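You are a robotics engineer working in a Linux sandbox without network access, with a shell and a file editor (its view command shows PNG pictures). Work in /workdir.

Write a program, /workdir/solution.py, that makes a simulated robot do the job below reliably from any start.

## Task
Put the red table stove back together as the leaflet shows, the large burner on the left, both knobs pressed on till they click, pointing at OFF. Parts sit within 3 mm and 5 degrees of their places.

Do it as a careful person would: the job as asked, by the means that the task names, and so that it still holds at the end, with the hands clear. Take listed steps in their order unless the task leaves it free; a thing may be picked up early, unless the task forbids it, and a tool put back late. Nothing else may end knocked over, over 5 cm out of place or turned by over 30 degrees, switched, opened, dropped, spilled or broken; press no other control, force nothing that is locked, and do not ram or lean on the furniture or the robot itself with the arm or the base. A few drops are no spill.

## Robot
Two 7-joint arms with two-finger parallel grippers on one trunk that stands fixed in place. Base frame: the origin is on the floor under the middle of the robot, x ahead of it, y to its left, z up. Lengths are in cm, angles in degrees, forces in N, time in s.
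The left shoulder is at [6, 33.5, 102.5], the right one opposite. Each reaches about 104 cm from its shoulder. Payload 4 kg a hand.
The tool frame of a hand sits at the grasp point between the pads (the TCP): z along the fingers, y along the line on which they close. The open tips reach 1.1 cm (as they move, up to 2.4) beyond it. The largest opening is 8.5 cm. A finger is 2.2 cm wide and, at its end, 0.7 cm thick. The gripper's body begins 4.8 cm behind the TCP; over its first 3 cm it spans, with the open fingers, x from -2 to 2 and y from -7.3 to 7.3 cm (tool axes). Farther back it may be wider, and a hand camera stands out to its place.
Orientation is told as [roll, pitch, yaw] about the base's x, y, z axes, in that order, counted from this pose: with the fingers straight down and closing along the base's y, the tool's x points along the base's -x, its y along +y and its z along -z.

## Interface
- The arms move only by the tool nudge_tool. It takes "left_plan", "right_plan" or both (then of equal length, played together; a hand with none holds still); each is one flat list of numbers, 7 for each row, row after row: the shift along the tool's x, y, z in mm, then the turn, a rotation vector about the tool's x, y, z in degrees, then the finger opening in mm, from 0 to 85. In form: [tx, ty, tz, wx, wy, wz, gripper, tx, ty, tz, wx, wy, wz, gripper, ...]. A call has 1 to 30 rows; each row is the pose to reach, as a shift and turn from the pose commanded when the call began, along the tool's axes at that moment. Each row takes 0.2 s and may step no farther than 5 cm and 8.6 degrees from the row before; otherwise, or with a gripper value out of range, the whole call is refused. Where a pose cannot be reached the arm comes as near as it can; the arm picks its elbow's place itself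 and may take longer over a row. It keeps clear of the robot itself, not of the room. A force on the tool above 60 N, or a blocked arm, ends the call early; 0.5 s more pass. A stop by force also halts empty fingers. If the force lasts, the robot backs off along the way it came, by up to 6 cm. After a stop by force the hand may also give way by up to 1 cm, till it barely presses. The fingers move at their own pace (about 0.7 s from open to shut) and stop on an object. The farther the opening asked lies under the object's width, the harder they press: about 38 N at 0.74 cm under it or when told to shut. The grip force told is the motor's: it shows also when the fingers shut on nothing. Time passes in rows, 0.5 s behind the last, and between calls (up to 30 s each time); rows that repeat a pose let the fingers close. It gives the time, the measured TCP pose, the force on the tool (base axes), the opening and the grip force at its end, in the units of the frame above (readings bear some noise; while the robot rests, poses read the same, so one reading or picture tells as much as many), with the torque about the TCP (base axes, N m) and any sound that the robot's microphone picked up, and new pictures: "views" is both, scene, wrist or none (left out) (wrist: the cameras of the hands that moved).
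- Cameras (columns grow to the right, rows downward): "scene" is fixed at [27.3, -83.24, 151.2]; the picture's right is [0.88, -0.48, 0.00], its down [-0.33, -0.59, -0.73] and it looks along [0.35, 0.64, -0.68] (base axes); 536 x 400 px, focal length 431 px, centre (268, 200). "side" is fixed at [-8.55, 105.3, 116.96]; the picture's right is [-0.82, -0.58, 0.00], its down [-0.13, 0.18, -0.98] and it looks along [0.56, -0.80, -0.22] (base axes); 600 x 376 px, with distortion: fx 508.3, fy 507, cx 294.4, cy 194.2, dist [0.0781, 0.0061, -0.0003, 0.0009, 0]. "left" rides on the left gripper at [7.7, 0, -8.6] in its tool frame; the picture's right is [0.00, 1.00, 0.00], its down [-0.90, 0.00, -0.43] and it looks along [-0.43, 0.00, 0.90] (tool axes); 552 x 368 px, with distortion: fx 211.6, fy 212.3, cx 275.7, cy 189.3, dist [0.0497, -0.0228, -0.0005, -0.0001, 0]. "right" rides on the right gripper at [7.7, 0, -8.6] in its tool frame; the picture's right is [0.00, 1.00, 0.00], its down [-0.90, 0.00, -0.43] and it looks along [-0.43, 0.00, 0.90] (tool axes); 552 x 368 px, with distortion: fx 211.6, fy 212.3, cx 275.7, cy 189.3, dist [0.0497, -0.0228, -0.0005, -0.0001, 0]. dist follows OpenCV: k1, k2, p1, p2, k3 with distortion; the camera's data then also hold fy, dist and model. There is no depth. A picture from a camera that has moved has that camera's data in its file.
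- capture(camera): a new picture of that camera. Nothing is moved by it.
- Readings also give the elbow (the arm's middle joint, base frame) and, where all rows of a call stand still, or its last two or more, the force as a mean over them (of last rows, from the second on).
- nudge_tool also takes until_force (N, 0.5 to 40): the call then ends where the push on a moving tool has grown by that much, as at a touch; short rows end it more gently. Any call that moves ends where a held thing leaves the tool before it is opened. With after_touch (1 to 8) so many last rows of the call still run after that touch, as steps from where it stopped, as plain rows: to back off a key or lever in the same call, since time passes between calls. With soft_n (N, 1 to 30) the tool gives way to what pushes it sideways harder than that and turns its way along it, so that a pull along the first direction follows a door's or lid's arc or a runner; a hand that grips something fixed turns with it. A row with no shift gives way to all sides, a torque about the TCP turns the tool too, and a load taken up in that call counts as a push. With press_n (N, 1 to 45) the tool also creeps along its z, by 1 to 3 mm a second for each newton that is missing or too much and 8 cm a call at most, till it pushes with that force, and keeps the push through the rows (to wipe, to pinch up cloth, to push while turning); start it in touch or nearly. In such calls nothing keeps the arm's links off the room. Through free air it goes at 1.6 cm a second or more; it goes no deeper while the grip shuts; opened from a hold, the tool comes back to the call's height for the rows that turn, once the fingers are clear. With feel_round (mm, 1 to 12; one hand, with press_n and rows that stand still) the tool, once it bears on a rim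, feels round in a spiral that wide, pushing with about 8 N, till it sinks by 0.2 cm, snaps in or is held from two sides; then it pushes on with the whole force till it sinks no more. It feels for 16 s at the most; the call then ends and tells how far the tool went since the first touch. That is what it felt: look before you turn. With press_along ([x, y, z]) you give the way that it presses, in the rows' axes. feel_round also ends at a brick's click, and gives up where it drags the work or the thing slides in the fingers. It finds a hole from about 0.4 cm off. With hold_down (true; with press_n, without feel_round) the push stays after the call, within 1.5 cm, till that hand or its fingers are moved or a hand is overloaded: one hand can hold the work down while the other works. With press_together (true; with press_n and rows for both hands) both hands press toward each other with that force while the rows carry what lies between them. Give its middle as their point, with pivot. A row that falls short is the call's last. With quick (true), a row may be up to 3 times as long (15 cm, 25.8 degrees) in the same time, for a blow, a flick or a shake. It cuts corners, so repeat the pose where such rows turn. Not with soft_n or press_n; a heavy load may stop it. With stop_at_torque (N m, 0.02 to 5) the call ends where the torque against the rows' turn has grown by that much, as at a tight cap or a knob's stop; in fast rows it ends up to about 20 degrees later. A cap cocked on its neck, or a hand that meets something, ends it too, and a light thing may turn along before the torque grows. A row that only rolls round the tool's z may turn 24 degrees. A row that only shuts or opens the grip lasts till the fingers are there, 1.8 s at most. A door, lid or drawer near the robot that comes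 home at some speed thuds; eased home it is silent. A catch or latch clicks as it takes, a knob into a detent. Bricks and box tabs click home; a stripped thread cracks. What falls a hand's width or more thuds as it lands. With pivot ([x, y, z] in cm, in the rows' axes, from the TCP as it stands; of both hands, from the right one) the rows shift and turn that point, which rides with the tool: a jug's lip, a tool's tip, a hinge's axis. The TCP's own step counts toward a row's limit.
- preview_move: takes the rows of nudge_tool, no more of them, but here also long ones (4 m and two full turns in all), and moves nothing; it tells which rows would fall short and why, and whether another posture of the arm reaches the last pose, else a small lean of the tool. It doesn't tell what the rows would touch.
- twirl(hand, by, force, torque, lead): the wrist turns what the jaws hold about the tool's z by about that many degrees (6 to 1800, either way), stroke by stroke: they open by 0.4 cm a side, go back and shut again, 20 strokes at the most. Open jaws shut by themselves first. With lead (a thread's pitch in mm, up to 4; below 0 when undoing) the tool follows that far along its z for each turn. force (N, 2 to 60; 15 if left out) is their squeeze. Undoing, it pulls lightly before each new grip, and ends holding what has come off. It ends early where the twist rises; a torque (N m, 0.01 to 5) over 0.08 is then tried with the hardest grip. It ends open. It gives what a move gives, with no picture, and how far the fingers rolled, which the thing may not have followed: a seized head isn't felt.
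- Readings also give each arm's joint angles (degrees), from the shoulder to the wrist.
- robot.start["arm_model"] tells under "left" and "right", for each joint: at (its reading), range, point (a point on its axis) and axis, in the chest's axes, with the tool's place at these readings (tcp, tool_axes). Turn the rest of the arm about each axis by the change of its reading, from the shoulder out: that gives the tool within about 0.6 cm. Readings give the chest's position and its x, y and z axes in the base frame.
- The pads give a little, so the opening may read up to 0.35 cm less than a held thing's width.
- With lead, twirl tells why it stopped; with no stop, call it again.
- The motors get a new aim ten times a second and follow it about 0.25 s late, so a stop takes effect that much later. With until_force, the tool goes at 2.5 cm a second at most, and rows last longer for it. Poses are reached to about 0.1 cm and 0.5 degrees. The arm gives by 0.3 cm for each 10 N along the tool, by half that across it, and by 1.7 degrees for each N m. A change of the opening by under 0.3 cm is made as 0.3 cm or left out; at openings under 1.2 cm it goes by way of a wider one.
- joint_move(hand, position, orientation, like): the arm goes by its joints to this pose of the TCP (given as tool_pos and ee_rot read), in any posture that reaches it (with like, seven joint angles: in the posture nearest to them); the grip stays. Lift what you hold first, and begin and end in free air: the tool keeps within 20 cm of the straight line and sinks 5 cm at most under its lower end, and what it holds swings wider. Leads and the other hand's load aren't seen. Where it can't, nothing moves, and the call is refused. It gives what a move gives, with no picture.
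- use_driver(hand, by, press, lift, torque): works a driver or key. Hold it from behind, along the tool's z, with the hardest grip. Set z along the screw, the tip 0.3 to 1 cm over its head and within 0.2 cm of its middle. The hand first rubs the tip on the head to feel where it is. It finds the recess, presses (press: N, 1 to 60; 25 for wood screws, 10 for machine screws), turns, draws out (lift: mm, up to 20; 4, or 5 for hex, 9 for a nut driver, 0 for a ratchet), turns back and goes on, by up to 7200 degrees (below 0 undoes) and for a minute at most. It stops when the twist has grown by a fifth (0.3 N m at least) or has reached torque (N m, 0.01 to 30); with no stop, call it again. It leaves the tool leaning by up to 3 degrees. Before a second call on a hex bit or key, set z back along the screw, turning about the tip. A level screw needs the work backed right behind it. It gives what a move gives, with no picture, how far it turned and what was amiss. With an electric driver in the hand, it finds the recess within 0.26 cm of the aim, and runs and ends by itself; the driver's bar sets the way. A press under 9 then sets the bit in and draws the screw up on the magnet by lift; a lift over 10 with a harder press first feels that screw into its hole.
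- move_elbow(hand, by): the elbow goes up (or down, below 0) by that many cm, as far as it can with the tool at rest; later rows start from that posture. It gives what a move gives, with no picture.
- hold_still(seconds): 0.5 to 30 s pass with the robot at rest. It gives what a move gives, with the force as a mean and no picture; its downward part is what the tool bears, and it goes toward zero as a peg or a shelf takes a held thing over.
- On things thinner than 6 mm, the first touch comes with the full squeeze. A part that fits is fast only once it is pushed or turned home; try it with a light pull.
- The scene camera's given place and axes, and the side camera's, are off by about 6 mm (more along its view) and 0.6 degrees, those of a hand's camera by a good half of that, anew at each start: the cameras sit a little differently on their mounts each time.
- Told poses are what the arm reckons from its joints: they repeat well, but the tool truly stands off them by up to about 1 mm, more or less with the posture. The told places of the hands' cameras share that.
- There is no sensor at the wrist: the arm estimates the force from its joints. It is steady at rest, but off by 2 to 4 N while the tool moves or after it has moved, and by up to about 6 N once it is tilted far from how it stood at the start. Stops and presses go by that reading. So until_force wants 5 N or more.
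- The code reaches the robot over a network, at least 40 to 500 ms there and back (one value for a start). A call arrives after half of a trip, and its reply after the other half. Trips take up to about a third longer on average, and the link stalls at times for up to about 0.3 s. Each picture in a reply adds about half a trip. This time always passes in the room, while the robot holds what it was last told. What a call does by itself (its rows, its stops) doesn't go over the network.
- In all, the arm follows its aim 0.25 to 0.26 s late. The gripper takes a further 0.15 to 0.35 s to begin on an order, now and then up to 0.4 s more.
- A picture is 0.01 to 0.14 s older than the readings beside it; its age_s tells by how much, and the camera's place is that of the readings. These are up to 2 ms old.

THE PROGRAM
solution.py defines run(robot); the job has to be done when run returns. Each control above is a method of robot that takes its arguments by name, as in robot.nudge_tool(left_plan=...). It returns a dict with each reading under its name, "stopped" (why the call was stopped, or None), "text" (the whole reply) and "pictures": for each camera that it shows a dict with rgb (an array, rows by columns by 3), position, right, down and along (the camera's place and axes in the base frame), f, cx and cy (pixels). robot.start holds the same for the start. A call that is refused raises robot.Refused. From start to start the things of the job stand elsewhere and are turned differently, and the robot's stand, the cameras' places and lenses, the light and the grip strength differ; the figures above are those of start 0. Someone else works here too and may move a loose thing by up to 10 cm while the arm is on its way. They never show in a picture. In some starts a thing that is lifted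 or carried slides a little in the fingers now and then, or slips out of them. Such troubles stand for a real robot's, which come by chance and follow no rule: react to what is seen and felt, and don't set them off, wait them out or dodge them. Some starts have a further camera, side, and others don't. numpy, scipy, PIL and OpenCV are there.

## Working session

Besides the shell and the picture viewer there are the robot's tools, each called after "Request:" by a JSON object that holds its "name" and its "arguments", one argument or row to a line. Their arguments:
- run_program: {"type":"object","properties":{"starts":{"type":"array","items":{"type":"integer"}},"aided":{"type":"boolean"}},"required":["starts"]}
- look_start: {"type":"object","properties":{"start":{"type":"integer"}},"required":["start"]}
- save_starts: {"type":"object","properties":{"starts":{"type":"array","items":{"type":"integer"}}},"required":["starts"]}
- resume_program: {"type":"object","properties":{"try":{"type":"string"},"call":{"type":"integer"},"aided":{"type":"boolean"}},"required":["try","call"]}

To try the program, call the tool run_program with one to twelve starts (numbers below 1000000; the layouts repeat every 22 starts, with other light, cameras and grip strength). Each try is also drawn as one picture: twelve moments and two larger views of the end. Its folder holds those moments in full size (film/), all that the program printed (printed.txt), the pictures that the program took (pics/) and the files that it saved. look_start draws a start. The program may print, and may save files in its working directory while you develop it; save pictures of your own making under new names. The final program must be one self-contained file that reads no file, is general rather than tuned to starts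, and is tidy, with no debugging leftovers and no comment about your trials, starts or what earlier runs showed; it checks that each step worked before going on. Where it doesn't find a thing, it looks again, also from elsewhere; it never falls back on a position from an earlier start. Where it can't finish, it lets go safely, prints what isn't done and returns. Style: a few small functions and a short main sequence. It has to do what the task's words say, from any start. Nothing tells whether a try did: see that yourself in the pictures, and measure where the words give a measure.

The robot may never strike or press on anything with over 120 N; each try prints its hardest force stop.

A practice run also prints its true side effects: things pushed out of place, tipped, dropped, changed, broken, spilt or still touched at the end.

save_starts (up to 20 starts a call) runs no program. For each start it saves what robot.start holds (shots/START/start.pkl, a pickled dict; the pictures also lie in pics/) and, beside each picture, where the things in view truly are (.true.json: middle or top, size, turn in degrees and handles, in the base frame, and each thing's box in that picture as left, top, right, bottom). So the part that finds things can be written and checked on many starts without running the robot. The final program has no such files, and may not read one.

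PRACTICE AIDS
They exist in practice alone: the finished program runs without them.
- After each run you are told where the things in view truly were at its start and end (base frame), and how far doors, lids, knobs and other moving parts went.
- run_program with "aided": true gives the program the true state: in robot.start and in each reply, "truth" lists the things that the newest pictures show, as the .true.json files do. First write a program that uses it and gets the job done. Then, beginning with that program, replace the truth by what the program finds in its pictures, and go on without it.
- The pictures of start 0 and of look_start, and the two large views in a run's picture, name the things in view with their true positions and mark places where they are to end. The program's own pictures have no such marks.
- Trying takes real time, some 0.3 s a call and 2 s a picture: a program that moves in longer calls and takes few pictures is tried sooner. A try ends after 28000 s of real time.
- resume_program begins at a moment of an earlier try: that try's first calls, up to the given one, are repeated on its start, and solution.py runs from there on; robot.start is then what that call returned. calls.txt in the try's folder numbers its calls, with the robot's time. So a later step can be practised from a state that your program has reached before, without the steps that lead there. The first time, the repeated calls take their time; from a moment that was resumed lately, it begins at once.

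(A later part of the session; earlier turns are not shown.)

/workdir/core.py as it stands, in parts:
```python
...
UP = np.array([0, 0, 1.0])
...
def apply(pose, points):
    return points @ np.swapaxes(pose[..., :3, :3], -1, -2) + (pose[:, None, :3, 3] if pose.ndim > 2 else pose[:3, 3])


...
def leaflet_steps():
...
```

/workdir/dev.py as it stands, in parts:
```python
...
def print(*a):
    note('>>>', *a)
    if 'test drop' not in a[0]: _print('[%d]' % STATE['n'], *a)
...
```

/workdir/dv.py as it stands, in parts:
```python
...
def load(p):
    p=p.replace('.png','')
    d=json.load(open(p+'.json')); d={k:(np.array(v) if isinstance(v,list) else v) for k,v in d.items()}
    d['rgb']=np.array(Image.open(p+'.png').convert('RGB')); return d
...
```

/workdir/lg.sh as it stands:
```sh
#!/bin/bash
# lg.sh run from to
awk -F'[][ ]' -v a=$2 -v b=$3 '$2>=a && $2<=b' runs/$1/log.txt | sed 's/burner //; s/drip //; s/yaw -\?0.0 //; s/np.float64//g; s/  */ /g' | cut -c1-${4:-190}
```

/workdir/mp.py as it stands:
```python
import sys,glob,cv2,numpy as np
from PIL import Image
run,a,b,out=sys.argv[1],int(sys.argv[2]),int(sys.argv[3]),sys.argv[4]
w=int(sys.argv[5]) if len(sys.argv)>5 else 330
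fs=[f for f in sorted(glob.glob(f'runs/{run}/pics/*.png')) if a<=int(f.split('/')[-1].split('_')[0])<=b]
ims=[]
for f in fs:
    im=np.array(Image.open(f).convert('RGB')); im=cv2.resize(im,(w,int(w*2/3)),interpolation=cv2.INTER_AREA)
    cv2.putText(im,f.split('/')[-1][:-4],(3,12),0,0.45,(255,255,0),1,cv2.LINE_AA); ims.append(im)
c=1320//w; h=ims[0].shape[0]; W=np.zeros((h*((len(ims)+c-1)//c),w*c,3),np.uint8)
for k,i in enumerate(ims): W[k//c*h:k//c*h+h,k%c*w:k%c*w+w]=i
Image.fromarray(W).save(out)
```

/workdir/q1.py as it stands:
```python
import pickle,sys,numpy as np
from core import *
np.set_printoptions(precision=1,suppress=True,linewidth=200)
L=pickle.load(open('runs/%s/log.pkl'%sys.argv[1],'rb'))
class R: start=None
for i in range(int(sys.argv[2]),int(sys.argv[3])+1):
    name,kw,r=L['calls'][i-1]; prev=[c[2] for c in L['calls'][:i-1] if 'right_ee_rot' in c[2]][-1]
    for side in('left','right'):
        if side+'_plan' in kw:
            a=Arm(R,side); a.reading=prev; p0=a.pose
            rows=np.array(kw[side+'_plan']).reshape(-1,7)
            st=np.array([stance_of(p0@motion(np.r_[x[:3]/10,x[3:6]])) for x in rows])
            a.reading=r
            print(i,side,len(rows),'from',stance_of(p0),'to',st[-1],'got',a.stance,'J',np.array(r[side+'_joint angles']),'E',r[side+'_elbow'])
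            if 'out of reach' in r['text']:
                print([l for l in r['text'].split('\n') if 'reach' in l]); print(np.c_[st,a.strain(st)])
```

```bash
cd /workdir && for s in 600 601 602 603 604 605 606 608 609 610 611; do awk -v s=$s '{d=$2-p; if($4=="nudge_tool" && d>9) printf "%s: call %s took %.0f; ", s,$1,d; p=$2} END{print ""}' runs/030_start$s/calls.txt; done; ./lg.sh 031_start614 203 216 170; ./lg.sh 031_start615 205 218 170; python3 q1.py 031_start614 207 209 | cut -c1-150; python3 mp.py 030_start604 232 262 tmp/a.png 330
```

```text
600: call 47 took 20; 
601: call 47 took 21; 601: call 237 took 17; 601: call 374 took 10; 
602: call 47 took 15; 602: call 206 took 18; 
603: call 49 took 16; 603: call 291 took 22; 
604: call 47 took 14; 604: call 213 took 17; 
605: call 47 took 12; 
606: call 47 took 20; 
608: call 47 took 20; 608: call 159 took 20; 608: call 171 took 20; 608: call 218 took 23; 
609: call 47 took 19; 609: call 227 took 14; 
610: call 48 took 19; 610: call 65 took 24; 610: call 397 took 11; 610: call 415 took 9; 
611: call 47 took 19; 
[203 387s] fit in_hand large cap v77 sc 0.63 sh 0.97 col 1.0 mv [ 0. -0.11 -0.02] err [-0.01 -0.02 -0.08] lean 3.0/3 
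[206 391s] fit in_hand large cap v78 sc 0.62 sh 0.97 col 1.0 mv [ 0.14 -0.14 0.17] err [ 0.22 -0.15 0.22] lean 3.0/0 
[208 395s] text {'until_force': 7} ['stopped in row 8 (left hand): the force on the tool changed by as much as was asked; the comman']
[208 395s] follow insert {'until_force': 7} off [ 0.01 -0.02 0.38 -0.1 0.03 -0.17] F [1.0, 0.4, -0.6] w 5.26
[209 412s] text {'press_n': 10, 'feel_round': 4} ['the left tool went since the first touch: [0.02, -0.36, -0.05]']
[210 412s] fit in_hand large cap v79 sc 0.58 sh 0.92 col 1.0 mv [ 0.02 -0.11 0.04] err [ 0. -0.05 0. ] lean 2.7/1 
[212 417s] follow let_go {} off [-0.29 -0.35 -0.69 -0.39 -0.01 -0.92] F [-0.3, -0.8, -3.1] w 6.83
[216 421s] fit is_home large cap v80 sc 0.59 sh 0.95 col 1.0 mv [-0.03 -0.26 -0.06] err [ 0.03 -0.01 -0.04] lean 0.0/0 
[216 421s] PLAN small cap cost 1 right tilt 15 h 30->15 roll 0 0.7s
[206 448s] fit in_hand large cap v77 sc 0.61 sh 0.94 col 1.0 mv [ 0.02 -0.05 -0.02] err [ 0.01 -0.05 -0.04] lean 2.6/2 
[208 451s] fit in_hand large cap v78 sc 0.65 sh 0.97 col 1.0 mv [ 0.17 -0.1 0.15] err [ 0.14 -0.08 0.09] lean 2.6/0 
[210 456s] text {'until_force': 7} ['stopped in row 8 (left hand): the force on the tool changed by as much as was asked; the comman']
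[210 456s] follow insert {'until_force': 7} off [ 0.03 -0.02 0.38 0.08 -0.1 0.04] F [-0.2, 1.8, 2.6] w 5.34
[211 474s] text {'press_n': 10, 'feel_round': 4} ['the left tool went since the first touch: [-0.04, 0.12, -0.01]']
[212 474s] fit in_hand large cap v79 sc 0.50 sh 0.89 col 1.0 mv [ 0.04 -0.05 0.03] err [ 0.03 -0.04 0.01] lean 2.5/2 
[214 479s] follow let_go {} off [ 0.03 0.64 -0.54 0.58 -0.5 0.19] F [-0.4, 0.9, -0.1] w 6.83
[218 484s] fit is_home large cap v80 sc 0.54 sh 0.92 col 1.0 mv [-0.11 0.1 0. ] err [-0.05 0.01 0.01] lean 0.0/0 
[218 484s] PLAN small cap cost 1 right tilt 15 h 30->15 roll 0 0.8s
207 left 5 from [ 76.7   5.5  87.2 -29.5  19.8  -0.1] to [ 76.4   5.7  87.  -29.9  22.8   0.3] got [ 76.4   5.6  87.  -29.9  22.7   0.5] J [19.1 54.7 
208 left 8 from [ 76.4   5.6  87.  -29.9  22.7   0.5] to [ 76.4   5.7  85.9 -29.9  22.8   0.3] got [ 76.4   5.6  86.3 -30.   22.8   0.1] J [18.8 55.2 
209 left 5 from [ 76.4   5.6  86.3 -30.   22.8   0.1] to [ 76.4   5.6  86.3 -30.   22.8   0.1] got [ 76.5   5.3  86.3 -27.3  23.1   1.1] J [20.8 55.1 
```

```bash
cd /workdir && cat > q12.py <<'EOF'
import pickle,glob,numpy as np,collections,re
from core import *
np.set_printoptions(precision=2,suppress=True,linewidth=200)
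KINDS={k.name:k for k in dict.fromkeys(s.kind for s in leaflet_steps())}
E=collections.defaultdict(list)
for d in sorted(glob.glob('runs/02[3489]_*')+glob.glob('runs/03[1-9]_*')):
    try: L=pickle.load(open(d+'/log.pkl','rb'))
    except Exception as e: continue
    for f in L['fits']:
        if f['name'] not in KINDS or not f['ok'] or f['who']!='in_hand': continue
        k=KINDS[f['name']]; v=L['views'][f['views'][-1]]; mid=apply(f['pose'],UP*k.height/2); key=k.name.split()[-1]
        c=[t for t in v['truth'] if k.name in t['name'] and not(k.name=='knob' and 'bezel' in t['name'])]
        if not c: continue
        t=min(c,key=lambda t:norm(t['centre']-mid)); err=mid-t['centre']
        if t['tilt']>10 or norm(err)>1: continue
        pin=f['pivot'][:3,3]; rise=(apply(f['pose']@inv(f['guess']),pin)-pin)[2]; sight=mid-v['position']
        E[key].append((err,rise,sight/-sight[2]))
def show(n,e): e=np.array(e); xy=norm(e[:,:2],axis=1); print('   %-12s xy rms %.3f'%(n,np.sqrt((xy**2).mean())),np.percentile(xy,[90,97,100]),'z rms %.3f'%np.sqrt((e[:,2]**2).mean()),np.percentile(e[:,2],[0,1,50,99,100]))
for k,v in E.items():
    print(k,len(v),'rise',np.percentile([x[1] for x in v],[0,1,10,50,90,99,100]),'true rise',np.percentile([x[1]-x[0][2] for x in v],[0,1,10,50,90,99,100]))
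    show('as is',[x[0] for x in v])
    for th in (0.05,0.0): show('clamp %.2f'%th,[e+s*max(r-th,0) for e,r,s in v])
EOF
python3 q12.py
```

```text
ring 402 rise [-0.22 -0.16 -0.08 -0.02  0.03  0.08  0.13] true rise [-0.2  -0.13 -0.07 -0.01  0.06  0.13  0.2 ]
   as is        xy rms 0.116 [0.16 0.21 0.38] z rms 0.062 [-0.21 -0.19 -0.02  0.11  0.16]
   clamp 0.05   xy rms 0.116 [0.16 0.21 0.38] z rms 0.061 [-0.21 -0.19 -0.02  0.11  0.13]
   clamp 0.00   xy rms 0.120 [0.17 0.23 0.38] z rms 0.062 [-0.21 -0.19 -0.02  0.09  0.13]
cup 397 rise [-0.89 -0.08 -0.04 -0.01  0.03  0.11  0.33] true rise [-1.03 -0.09 -0.06 -0.01  0.05  0.24  0.48]
   as is        xy rms 0.098 [0.15 0.18 0.23] z rms 0.051 [-0.32 -0.13  0.    0.11  0.13]
   clamp 0.05   xy rms 0.100 [0.15 0.18 0.24] z rms 0.057 [-0.43 -0.19  0.    0.1   0.13]
   clamp 0.00   xy rms 0.101 [0.15 0.18 0.25] z rms 0.057 [-0.48 -0.24 -0.    0.07  0.13]
crown 398 rise [-0.06 -0.04 -0.01  0.02  0.06  0.11  0.14] true rise [-0.13 -0.09 -0.05  0.    0.05  0.08  0.16]
   as is        xy rms 0.099 [0.15 0.18 0.25] z rms 0.051 [-0.14 -0.06  0.02  0.14  0.22]
   clamp 0.05   xy rms 0.099 [0.15 0.18 0.25] z rms 0.047 [-0.14 -0.06  0.02  0.12  0.18]
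   clamp 0.00   xy rms 0.100 [0.15 0.19 0.25] z rms 0.041 [-0.16 -0.08 -0.01  0.08  0.13]
cap 408 rise [-0.1  -0.08 -0.05 -0.02  0.03  0.12  0.15] true rise [-0.2  -0.13 -0.06 -0.    0.04  0.1   0.17]
   as is        xy rms 0.107 [0.16 0.19 0.27] z rms 0.063 [-0.21 -0.11 -0.02  0.19  0.22]
   clamp 0.05   xy rms 0.106 [0.16 0.19 0.25] z rms 0.057 [-0.21 -0.11 -0.02  0.14  0.17]
   clamp 0.00   xy rms 0.105 [0.16 0.19 0.24] z rms 0.052 [-0.21 -0.12 -0.02  0.11  0.15]
support 370 rise [-0.78 -0.05  0.01  0.07  0.18  0.35  0.38] true rise [-0.93 -0.21 -0.09 -0.02  0.04  0.11  0.23]
   as is        xy rms 0.103 [0.15 0.2  0.29] z rms 0.138 [-0.04 -0.02  0.08  0.4   0.44]
   clamp 0.05   xy rms 0.102 [0.15 0.19 0.29] z rms 0.085 [-0.18 -0.06  0.06  0.22  0.35]
   clamp 0.00   xy rms 0.101 [0.15 0.19 0.28] z rms 0.061 [-0.23 -0.11  0.02  0.17  0.3 ]
bezel 341 rise [-0.13 -0.1  -0.05 -0.02  0.02  0.1   0.14] true rise [-0.15 -0.09 -0.05 -0.    0.05  0.1   0.14]
   as is        xy rms 0.103 [0.16 0.19 0.3 ] z rms 0.061 [-0.18 -0.14 -0.02  0.12  0.15]
   clamp 0.05   xy rms 0.103 [0.15 0.19 0.3 ] z rms 0.059 [-0.18 -0.14 -0.02  0.11  0.12]
   clamp 0.00   xy rms 0.102 [0.15 0.19 0.3 ] z rms 0.056 [-0.18 -0.14 -0.03  0.07  0.12]
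knob 362 rise [-0.14 -0.11 -0.05  0.    0.03  0.07  0.08] true rise [-0.57 -0.47 -0.06 -0.01  0.05  0.14  0.27]
   as is        xy rms 0.097 [0.15 0.19 0.24] z rms 0.098 [-0.27 -0.16  0.01  0.45  0.53]
   clamp 0.05   xy rms 0.098 [0.15 0.19 0.24] z rms 0.097 [-0.27 -0.16  0.01  0.44  0.53]
   clamp 0.00   xy rms 0.099 [0.15 0.19 0.24] z rms 0.095 [-0.27 -0.16 -0.    0.43  0.53]
```

```bash
cd /workdir; ls; wc -l core.py; sed -n 1,420p core.py
```

```text
a1.py
a2.py
c1.py
c2.py
c3.py
c4.py
c5.py
cal0.py
core.py
core_v016.py
core_v017.py
core_v019.py
core_v023.py
core_v024.py
core_v028.py
core_v029.py
core_v030.py
core_v031.py
dev.py
ds.py
dv.py
dv2.py
e1.py
e2.py
e3.py
ev.py
exp1.py
fp.py
g1.py
g2.py
g3.py
h1.py
h2.py
h3.py
kin.py
lg.sh
lib0.py
mk.sh
mont.py
mp.py
p1.py
pics
q1.py
q10.py
q11.py
q12.py
q2.py
q3.py
q4.py
q5.py
q6.py
q7.py
q8.py
q9.py
r1.py
rp.py
rp2.py
rp3.py
rp4.py
rp5.py
rp6.py
runs
rv.py
s1.py
s2.py
s3.py
s4.py
s5.py
shots
sl.py
solution.py
start0
sv.py
t1.py
t2.py
t607.py
tmp
u1.py
ua.py
vis.py
1557 core.py
"""Puts the red table stove back together in the leaflet's order.

The hand cameras are calibrated on the stove and then find the parts. Each part is measured on the
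table, in the hand and at its place, lowered in by touch, and checked. Lengths are in cm, angles in
degrees. A pose is a 4 x 4 matrix; a hand's stance is x, y, z, heading, tilt and roll.
"""
from collections import Counter
from contextlib import suppress
from dataclasses import dataclass, field
from functools import cache
from itertools import product

import cv2
import numpy as np
from numpy.linalg import inv, norm
from scipy.optimize import least_squares
from scipy.spatial.transform import Rotation

UP = np.array([0, 0, 1.0])
CAMERA = np.array([7.7, 0, -8.6])
CAMERA_PITCH = 25.5
UPPER_ARM, FOREARM, HAND = 42.1, 31.4, 31.0
ELBOW_UP = [-15, 18, -20, 90, 8, 48, 0]
WIDE_OPEN = 8.5
ATTEMPTS = 8
STEEP, TIPPING = 20, 45
PLAINLY_SEEN, FAIRLY_SEEN, HARDLY_SEEN = 24, 8.5, 5.5
MEETING = np.array([56, 0, 100.0])

# The stove's frame lies in the middle of its top, x toward its back.
STOVE_HALF = np.array([11.5, 20.5])
STOVE_HEIGHT = 6.0
USUAL_TABLE_HEIGHT = 74.0
TABLE_FRONT = -26
BURNERS = {"large": np.array([2.8, 10.5, 0]), "small": np.array([2.8, -10.5, 0])}
SPINDLES = {"left": np.array([-8.3, 4, 0]), "right": np.array([-8.3, -4, 0])}
LABEL_FROM_SPINDLE = np.array([3.27, 0.07, 0])
SEAT_HEIGHT, SPINDLE_HEIGHT = 1.4, 1.8
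WORK_HALF_WIDTH = 61

PALE, DARK, BRASS, RED, GREY = range(5)
WOOD = np.array([185, 145, 104.0])


class Setback(Exception):
    """Something went wrong that may be tried again."""


class GiveUp(Exception):
    """The job cannot be finished."""


# ---------------------------------------------------------------- geometry

def toward(degrees):
    angle = np.radians(degrees)
    return np.stack([np.cos(angle), np.sin(angle), 0 * angle], -1)


def wrap(degrees, period=360):
    return (degrees + period / 2) % period - period / 2


def ramp(value, low, high):
    return np.clip((value - low) / (high - low), 0, 1)


def grid(half_x, half_y, step):
    x, y = np.meshgrid(np.arange(-half_x, half_x + 1e-6, step), np.arange(-half_y, half_y + 1e-6, step))
    return np.c_[x.ravel(), y.ravel(), np.zeros(x.size)]


def make_pose(position, rotation):
    pose = np.zeros((*np.shape(position)[:-1], 4, 4))
    pose[..., :3, :3], pose[..., :3, 3], pose[..., 3, 3] = rotation, position, 1
    return pose


def upright(position, yaw=0):
    return make_pose(position, Rotation.from_euler("z", yaw, degrees=True).as_matrix())


def motion(change):
    """The pose made of a shift and a rotation vector."""
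    return make_pose(change[..., :3], Rotation.from_rotvec(change[..., 3:], degrees=True).as_matrix())


def change_of(pose):
    return np.r_[pose[:3, 3], Rotation.from_matrix(pose[:3, :3]).as_rotvec(degrees=True)]


def apply(pose, points):
    return points @ np.swapaxes(pose[..., :3, :3], -1, -2) + (pose[:, None, :3, 3] if pose.ndim > 2 else pose[:3, 3])


def yaw_of(pose):
    return np.degrees(np.arctan2(pose[1, 0] - pose[0, 1], pose[0, 0] + pose[1, 1]))


def lean_of(pose):
    return np.degrees(np.arccos(np.clip(pose[2, 2], -1, 1)))


def hand_pose(stance):
    """At heading 0 the camera is on the far side of the hand; tilt leans the wrist back."""
    heading, tilt, roll = stance[3:]
    return make_pose(stance[:3], Rotation.from_euler("ZXY", [heading, roll, -tilt], degrees=True).as_matrix()
                     * [1, -1, -1])


def stance_of(pose):
    heading, roll, pitch = Rotation.from_matrix(pose[:3, :3] * [1, -1, -1]).as_euler("ZXY", degrees=True)
    return np.r_[pose[:3, 3], heading, -pitch, roll]


def raised(stance, height):
    return stance + np.r_[UP * height, 0, 0, 0]


def fingertip(opening):
    """How far the fingertips reach beyond the TCP."""
    return np.sqrt(5.75 ** 2 - (opening / 2 - 0.55) ** 2) - 3.3


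@cache
def hand_hull(opening):
    """Points on the fingers, body, wrist and camera, in the tool frame."""
    sections = ((0, 1.1, 0.75), (1, 1.1, 1.05), (2.3, 1.1, 1.4), (3.75, 1.35, 2), (5, 1.95, 3.1))
    fingers = [(x, side * (opening / 2 + y), fingertip(opening) - back) for back, half, thick in sections
               for x in (-half, 0, half) for side in (-1, 1) for y in (0, thick)]
    knuckles = [(x, side * (5.4 + 0.23 * opening), z) for x in (-2, 2) for side in (-1, 1) for z in (-6.5, -8.5)]
    wrist = [4.5 * toward(angle) + UP * z for angle in range(0, 360, 45) for z in (-7, -11, -15, -23, -31)]
    camera = [CAMERA + (x, y, z) for x in (-2, 2) for y in (-2, 2) for z in (-2, 1.5)]
    return np.array(fingers + knuckles + wrist + camera)


def hand_outlines(opening):
    """Polygons, in the tool frame, that cover the hand in its own camera's picture."""
    finger = np.array([(1.1, 0, 0.1), (1.1, 0.9, 0.1), (1.1, 1.6, -3.1), (1.1, 3.1, -3.5), (1.1, 3.5, -4),
                       (1.1, 7.5 - opening / 5, -8), (-2, -0.1, -8), (-1.1, -0.05, -3.5), (-1.1, -0.05, 0.1)])
    finger += [0, opening / 2, fingertip(opening)]
    return finger, finger * [1, -1, 1], np.array([(2, -6, -5.1), (2, 6, -5.1), (2, 6, -8), (2, -6, -8)])


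# ---------------------------------------------------------------- the parts

def circle(radius, top, bottom=None, count=36):
    """Edge points: x, y, outward normal, and height where the wall is hidden and where it shows.
    A negative radius makes a hole."""
    normals = toward(np.linspace(0, 360, count, endpoint=False))[:, :2]
    return np.c_[radius * normals, normals, np.tile([top, top if bottom is None else bottom], (count, 1))]


def drum(radius, top, bottom, count=24):
    """Edge points round a cylinder seen from any side. Those on its straight flanks have no normal."""
    flanks = [[side * radius, 0, 0, 0, z, z] for side in (-1, 1) for z in np.linspace(bottom, top, 5)[1:-1]]
    return np.r_[circle(radius, top, bottom, count), flanks]


def bars(start, end, width, top, bottom, yaws):
    """Edge points along both sides of radial bars."""
    return np.array([[*(along * toward(yaw) + width / 2 * toward(yaw + side))[:2], *toward(yaw + side)[:2], top, bottom]
                     for yaw in yaws for along in np.linspace(start, end, 8) for side in (-90, 90)])


def crossing(along, width, height):
    """Edge points across a bar on the x axis."""
    return np.array([[along, y, 1, 0, height, height] for y in np.linspace(-width, width, 4) / 2])


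def patch(colour, radii, height, yaws=range(0, 360, 30)):
    """Surface points: x, y, z and the colour that they should show."""
    return np.array([[*(radius * toward(yaw))[:2], height, colour] for radius in radii for yaw in yaws])


@dataclass
class Shape:
    """How a thing looks: its round edges and its face, then the edges and marks that tell its yaw.
    That holds from above only, unless it is all round. Telltale edges tell it from its other side."""
    rims: np.ndarray
    face: np.ndarray
    spokes: np.ndarray = field(default_factory=lambda: np.zeros((0, 6)))
    marks: np.ndarray = None
    all_round: bool = False
    telltale: np.ndarray = None


@dataclass
class Grip:
    """A way to hold a part. The pads' lowest corner stands at height low and covers bite of the part;
    back and side move it off the middle; headings go in steps from the part's yaw. Play is how far the
    part may shift and turn in the fingers: along and about the heading, the closing line and the vertical."""
    width: float
    opening: float
    low: float
    bite: float
    back: float = 0
    side: float = 0
    roll: float = 0
    step: float = 15
    play: tuple = (0.15, 0.15, 0.15, 1, 3, 0)

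    def stance(self, pose, heading, tilt):
        """The hand's stance on a part in that pose, tilted so against the part's axis."""
        slope, way = np.tan(np.radians(abs(tilt))), np.sign(tilt)
        if abs(tilt) < 60:
            back = self.back + way * (min(self.bite / slope, 2.2 * np.cos(np.radians(tilt))) - self.bite * slope) / 2
            height, on_pad = self.low, np.array([-1.1 * way, 0, fingertip(self.width)])
        else:
            back, height, on_pad = self.back, self.low + self.bite / 2, (fingertip(self.width) - 0.7) * UP
        hand = hand_pose(np.r_[self.side * toward(heading + 90) - back * toward(heading) + height * UP,
                               heading, tilt, self.roll])
        return stance_of(pose @ upright(0 * UP, -yaw_of(pose)) @ hand @ upright(-on_pad))


@dataclass(eq=False)
class Kind:
    """A kind of part. Its profile lists the radius and height of the circles that it may rest on. Its foot
    stands at level over the stove's top when it is home and sinks by depth on the way in. Its looks repeat
    every period degrees; turning grips can hold it any way round. One that can lie on its side has a side view.
    A small part that lies upside down is a kind of its own, the other side."""
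    name: str
    radius: float
    profile: list
    level: float
    depth: float
    shape: Shape
    grips: list
    period: float = 1e-6
    turning_grips: list = None
    side_view: Shape = None
    other_side: "Kind" = None
    upside_down: bool = False

    @property
    def height(self):
        return self.profile[-1][1]

    def with_underside(self, shape, low, bite):
        profile = [(radius, self.height - z) for radius, z in reversed(self.profile)]
        grips = round_grip(self.radius, low, bite, play=(0.15, 0.15, 0.15, 1, 6, 0))
        self.other_side = Kind(self.name, self.radius, profile, 0, 0, shape, grips, other_side=self, upside_down=True)
        return self

    def hull(self):
        """Points round its foot and its top, which enclose it."""
        return np.concatenate([self.radius * toward(np.arange(0, 360, 30)) + z * UP for z in (0, self.height)])

    def bearing_points(self):
        return np.concatenate([radius * toward(np.arange(0, 360, 36)) + z * UP for radius, z in self.profile])


@dataclass(eq=False)
class Part:
    """A part, its pose as last known, which is in doubt after a setback, and the plans tried on it."""
    kind: Kind
    pose: np.ndarray
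    in_doubt: bool = False
    tried: list = field(default_factory=list)

    @property
    def middle(self):
        return apply(self.pose, self.kind.height / 2 * UP)

    @property
    def top(self):
        return apply(self.pose, self.kind.hull())[:, 2].max()

    def overlaps(self, pose, radius):
        return norm((self.middle - pose[:3, 3])[:2]) < self.kind.radius + radius

    def turn_over(self):
        """Describes the same part, where it is, by its other side."""
        self.kind, self.pose = self.kind.other_side, self.pose @ motion(np.r_[self.kind.height * UP, 180, 0, 0])


@dataclass
class Load:
    """A part in the fingers, with its pose in the tool frame as it was gripped and as last seen.
    One that has swung out of sight may hang lower by sag."""
    part: Part
    grip: Grip
    gripped: np.ndarray
    pose: np.ndarray
    sag: float = 0


@dataclass(eq=False)
class Step:
    """A kind of part and where it goes, in the stove's frame. It is aimed at a landmark that stands
    on the same axis at that level; with no landmark, at the spindle by its OFF label."""
    name: str
    kind: Kind
    spot: np.ndarray
    yaw: float = 0
    landmark: Shape = None
    landmark_level: float = 0
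    snaps: bool = False


def round_grip(radius, low, bite, **details):
    return [Grip(2 * radius, 2 * radius + 1.6, low, bite, **details)]


def seat_shape(outer, hole):
    return Shape(np.r_[circle(-hole, SEAT_HEIGHT), circle(outer, SEAT_HEIGHT)],
                 patch(PALE, [(outer + hole) / 2], SEAT_HEIGHT))


def rim_shape(radius):
    return Shape(circle(radius, 1.2, 1.15, count=48), patch(PALE, [radius - 0.2], 1.2))


def drip_ring(size, radius, hole):
    shape = Shape(np.r_[rim_shape(radius).rims, circle(-hole, 0.3, 0.2)], patch(PALE, [hole + 1.2, radius - 1.6], 0.3))
    grips = [Grip(0.45, 1.5, 0.42, 0.45, side=side * (radius - 0.56), roll=-18 * side,
                  play=(0.15, 0.15, 0.25, 7, 3, 5)) for side in (-1, 1)]
    return Kind(f"{size} drip ring", radius, [(radius - 0.8, 0), (radius, 1.2)], 0, 1.4, shape, grips)


def burner_cup(size, radius, recess, stem):
    shape = Shape(np.r_[circle(radius - 0.1, 2.8), circle(-recess, 2.75)], patch(PALE, [0.6, radius - 0.45], 2.8))
    body = np.r_[patch(GREY, [radius - 0.7], 1.8), patch(GREY, [0.5], 0.4, (0, 120, 240))]
    side_view = Shape(np.r_[drum(radius, 2.75, 1.25), drum(stem, 0, 0, count=8)], body, all_round=True)
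    kind = Kind(f"{size} burner cup", radius, [(stem, 0), (radius, 1.2), (radius, 2.8)], 0.2, 1.2, shape,
                round_grip(radius, 1.35, 0.7), side_view=side_view)
    underside = Shape(np.r_[circle(radius - 0.15, 1.6), circle(stem, 2.8)], patch(PALE, [radius - 0.7], 1.6))
    return kind.with_underside(underside, 0.25, 0.7)


def burner_crown(size, radius, recess, stem):
    shape = Shape(np.r_[circle(radius - 0.1, 1.7), circle(-recess, 1.65)], patch(BRASS, [0.5, radius - 0.7], 1.7))
    kind = Kind(f"{size} burner crown", radius, [(stem, 0), (radius, 0.7), (radius, 1.7)], 2.3, 0.7, shape,
                round_grip(radius, 0.55, 0.6))
    underside = Shape(np.r_[circle(radius, 1.05), circle(stem, 1.65)], patch(BRASS, [0.5, radius - 0.6], 1.2))
    return kind.with_underside(underside, 0.15, 0.45)


def burner_cap(size, radius, stem):
    shape = Shape(circle(radius, 1.0, 0.7, count=48), patch(DARK, [0.8, radius - 0.6], 1.1))
    kind = Kind(f"{size} burner cap", radius, [(stem, 0), (radius, 0.7), (radius - 0.2, 1.2)], 3.4, 0.6, shape,
                round_grip(radius, 0.45, 0.35))
    spigot = circle(stem, 1.1, count=16)
    underside = Shape(np.r_[circle(radius, 0.6, 0.3, count=48), spigot], patch(DARK, [0.8, radius - 0.6], 0.6),
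                      telltale=spigot)
    return kind.with_underside(underside, 0.05, 0.35)


def pan_support(size, radius, hoop):
    arms = (0, 90, 180, 270)
    shape = Shape(np.r_[circle(hoop + 0.3, 0.55, 0.1), circle(0.3 - hoop, 0.55, 0.1)],
                  patch(DARK, [hoop], 0.4, range(0, 360, 15)), bars(3.6, radius - 0.3, 0.5, 5.45, 4.6, arms),
                  patch(DARK, np.linspace(3.6, radius - 0.3, 8), 5.1, arms), all_round=True)
    grips = [Grip(0.5, 2.6, 2.5, 2, back=hoop - 0.2, step=90, play=(0.15, 0.1, 0.15, 2, 6, 2))]
    return Kind(f"{size} pan support", radius, [(hoop + 0.3, 0), (0.72 * radius, 5.5)], 0.3, 0.9, shape, grips,
                period=90, side_view=shape)


def bezel():
    face = patch(PALE, [1.1, 1.6], 0.8)
    shape = Shape(np.r_[circle(2.08, 0.8), circle(-0.64, 0.8, count=24)], face)
    kind = Kind("bezel", 2.2, [(2.2, 0), (2.1, 0.8)], 0, 0.8, shape, round_grip(2.2, 0.15, 0.4))
    return kind.with_underside(Shape(np.r_[circle(2.2, 0.8), circle(-0.71, 0.8, count=24)], face), 0.15, 0.4)


def knob():
    pointer = np.r_[bars(0.35, 1.25, 0.35, 2.5, 2.5, [0]), crossing(0.19, 0.2, 2.5), crossing(1.41, 0.2, 2.5)]
    shape = Shape(circle(1.71, 0.95, 0.1), patch(DARK, [0.8, 1.3], 1.2), pointer,
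                  patch(PALE, np.linspace(0.35, 1.25, 8), 2.5, [0]))
    by_the_fin = [Grip(1.2, 2.8, 1.35, 0.6, step=360, play=(0.1, 0.06, 0.15, 0.7, 0.7, 1))]
    fin = np.r_[patch(DARK, [0.4, 1.3], 1.7, (0, 180)), patch(DARK, [0.4, 1.3], 2.2, (0, 180))]
    side_view = Shape(np.r_[drum(1.7, 1.15, 0.05), bars(-1.45, 1.45, 1.15, 2.45, 2.45, [0])],
                      np.r_[patch(DARK, [1.4], 0.6, range(0, 360, 60)), fin], all_round=True)
    return Kind("knob", 1.7, [(1.7, 0), (1.7, 1.2), (0.6, 2.5)], 0.8, 1.0, shape, by_the_fin, period=360,
                turning_grips=round_grip(1.7, 0.2, 0.6), side_view=side_view)


SEATS = {"large": seat_shape(2.0, 1.36), "small": seat_shape(1.6, 1.15)}
RINGS = {"large": drip_ring("large", 6.72, 2.3), "small": drip_ring("small", 5.92, 1.9)}
CUPS = {"large": burner_cup("large", 2.7, 1.8, 1.06), "small": burner_cup("small", 2.2, 1.39, 0.86)}
CROWNS = {"large": burner_crown("large", 2.9, 1.3, 1.46), "small": burner_crown("small", 2.4, 1.0, 1.07)}
CAPS = {"large": burner_cap("large", 2.7, 1.0), "small": burner_cap("small", 2.2, 0.7)}
SUPPORTS = {"large": pan_support("large", 7.8, 5.58), "small": pan_support("small", 7.0, 4.78)}
BEZEL, KNOB = bezel(), knob()


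def leaflet_steps():
    layers = ((RINGS, 0, lambda size: (SEATS[size], 0)),
              (CUPS, 0, lambda size: (SEATS[size], 0)),
              (CROWNS, 0, lambda size: (CUPS[size].shape, CUPS[size].level)),
              (CAPS, 0, lambda size: (CROWNS[size].shape, CROWNS[size].level)),
              (SUPPORTS, 45, lambda size: (rim_shape(RINGS[size].radius), 0)))
    return ([Step(kinds[size].name, kinds[size], spot, yaw, *landmark(size))
             for kinds, yaw, landmark in layers for size, spot in BURNERS.items()]
            + [Step(f"{side} {kind.name}", kind, spot, snaps=kind is KNOB)
               for kind in (BEZEL, KNOB) for side, spot in SPINDLES.items()])


# ---------------------------------------------------------------- seeing

def remounted(eye, axes, mount):
    """A camera's place and axes, corrected by its mount's shift and turn."""
    return eye + mount[:3] @ axes, Rotation.from_rotvec(mount[3:], degrees=True).as_matrix() @ axes


class View:
    """A hand camera's picture, with its edges, its colours and the part of it that the hand leaves free."""

    def __init__(self, picture, mount, balance, hidden):
        self.picture, self.hidden = picture, hidden
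        self.told = np.array(picture["position"]), np.array([picture[axis] for axis in ("right", "down", "along")])
        self.eye, self.axes = remounted(*self.told, mount)
        self.rgb = cv2.GaussianBlur(np.float32(picture["rgb"] * balance), (0, 0), 0.7)
        self.seen = np.pad(np.ones(np.subtract(self.rgb.shape[:2], 2), np.uint8), 1)
        for outline in hidden:
            cv2.fillPoly(self.seen, [np.int32(self.pixel(outline).round())], 0)
        self.seen = cv2.erode(self.seen, np.ones((5, 5), np.uint8))
        self.edges, self.colours = self.thin_edges(), self.colour_shares()

    def thin_edges(self):
```

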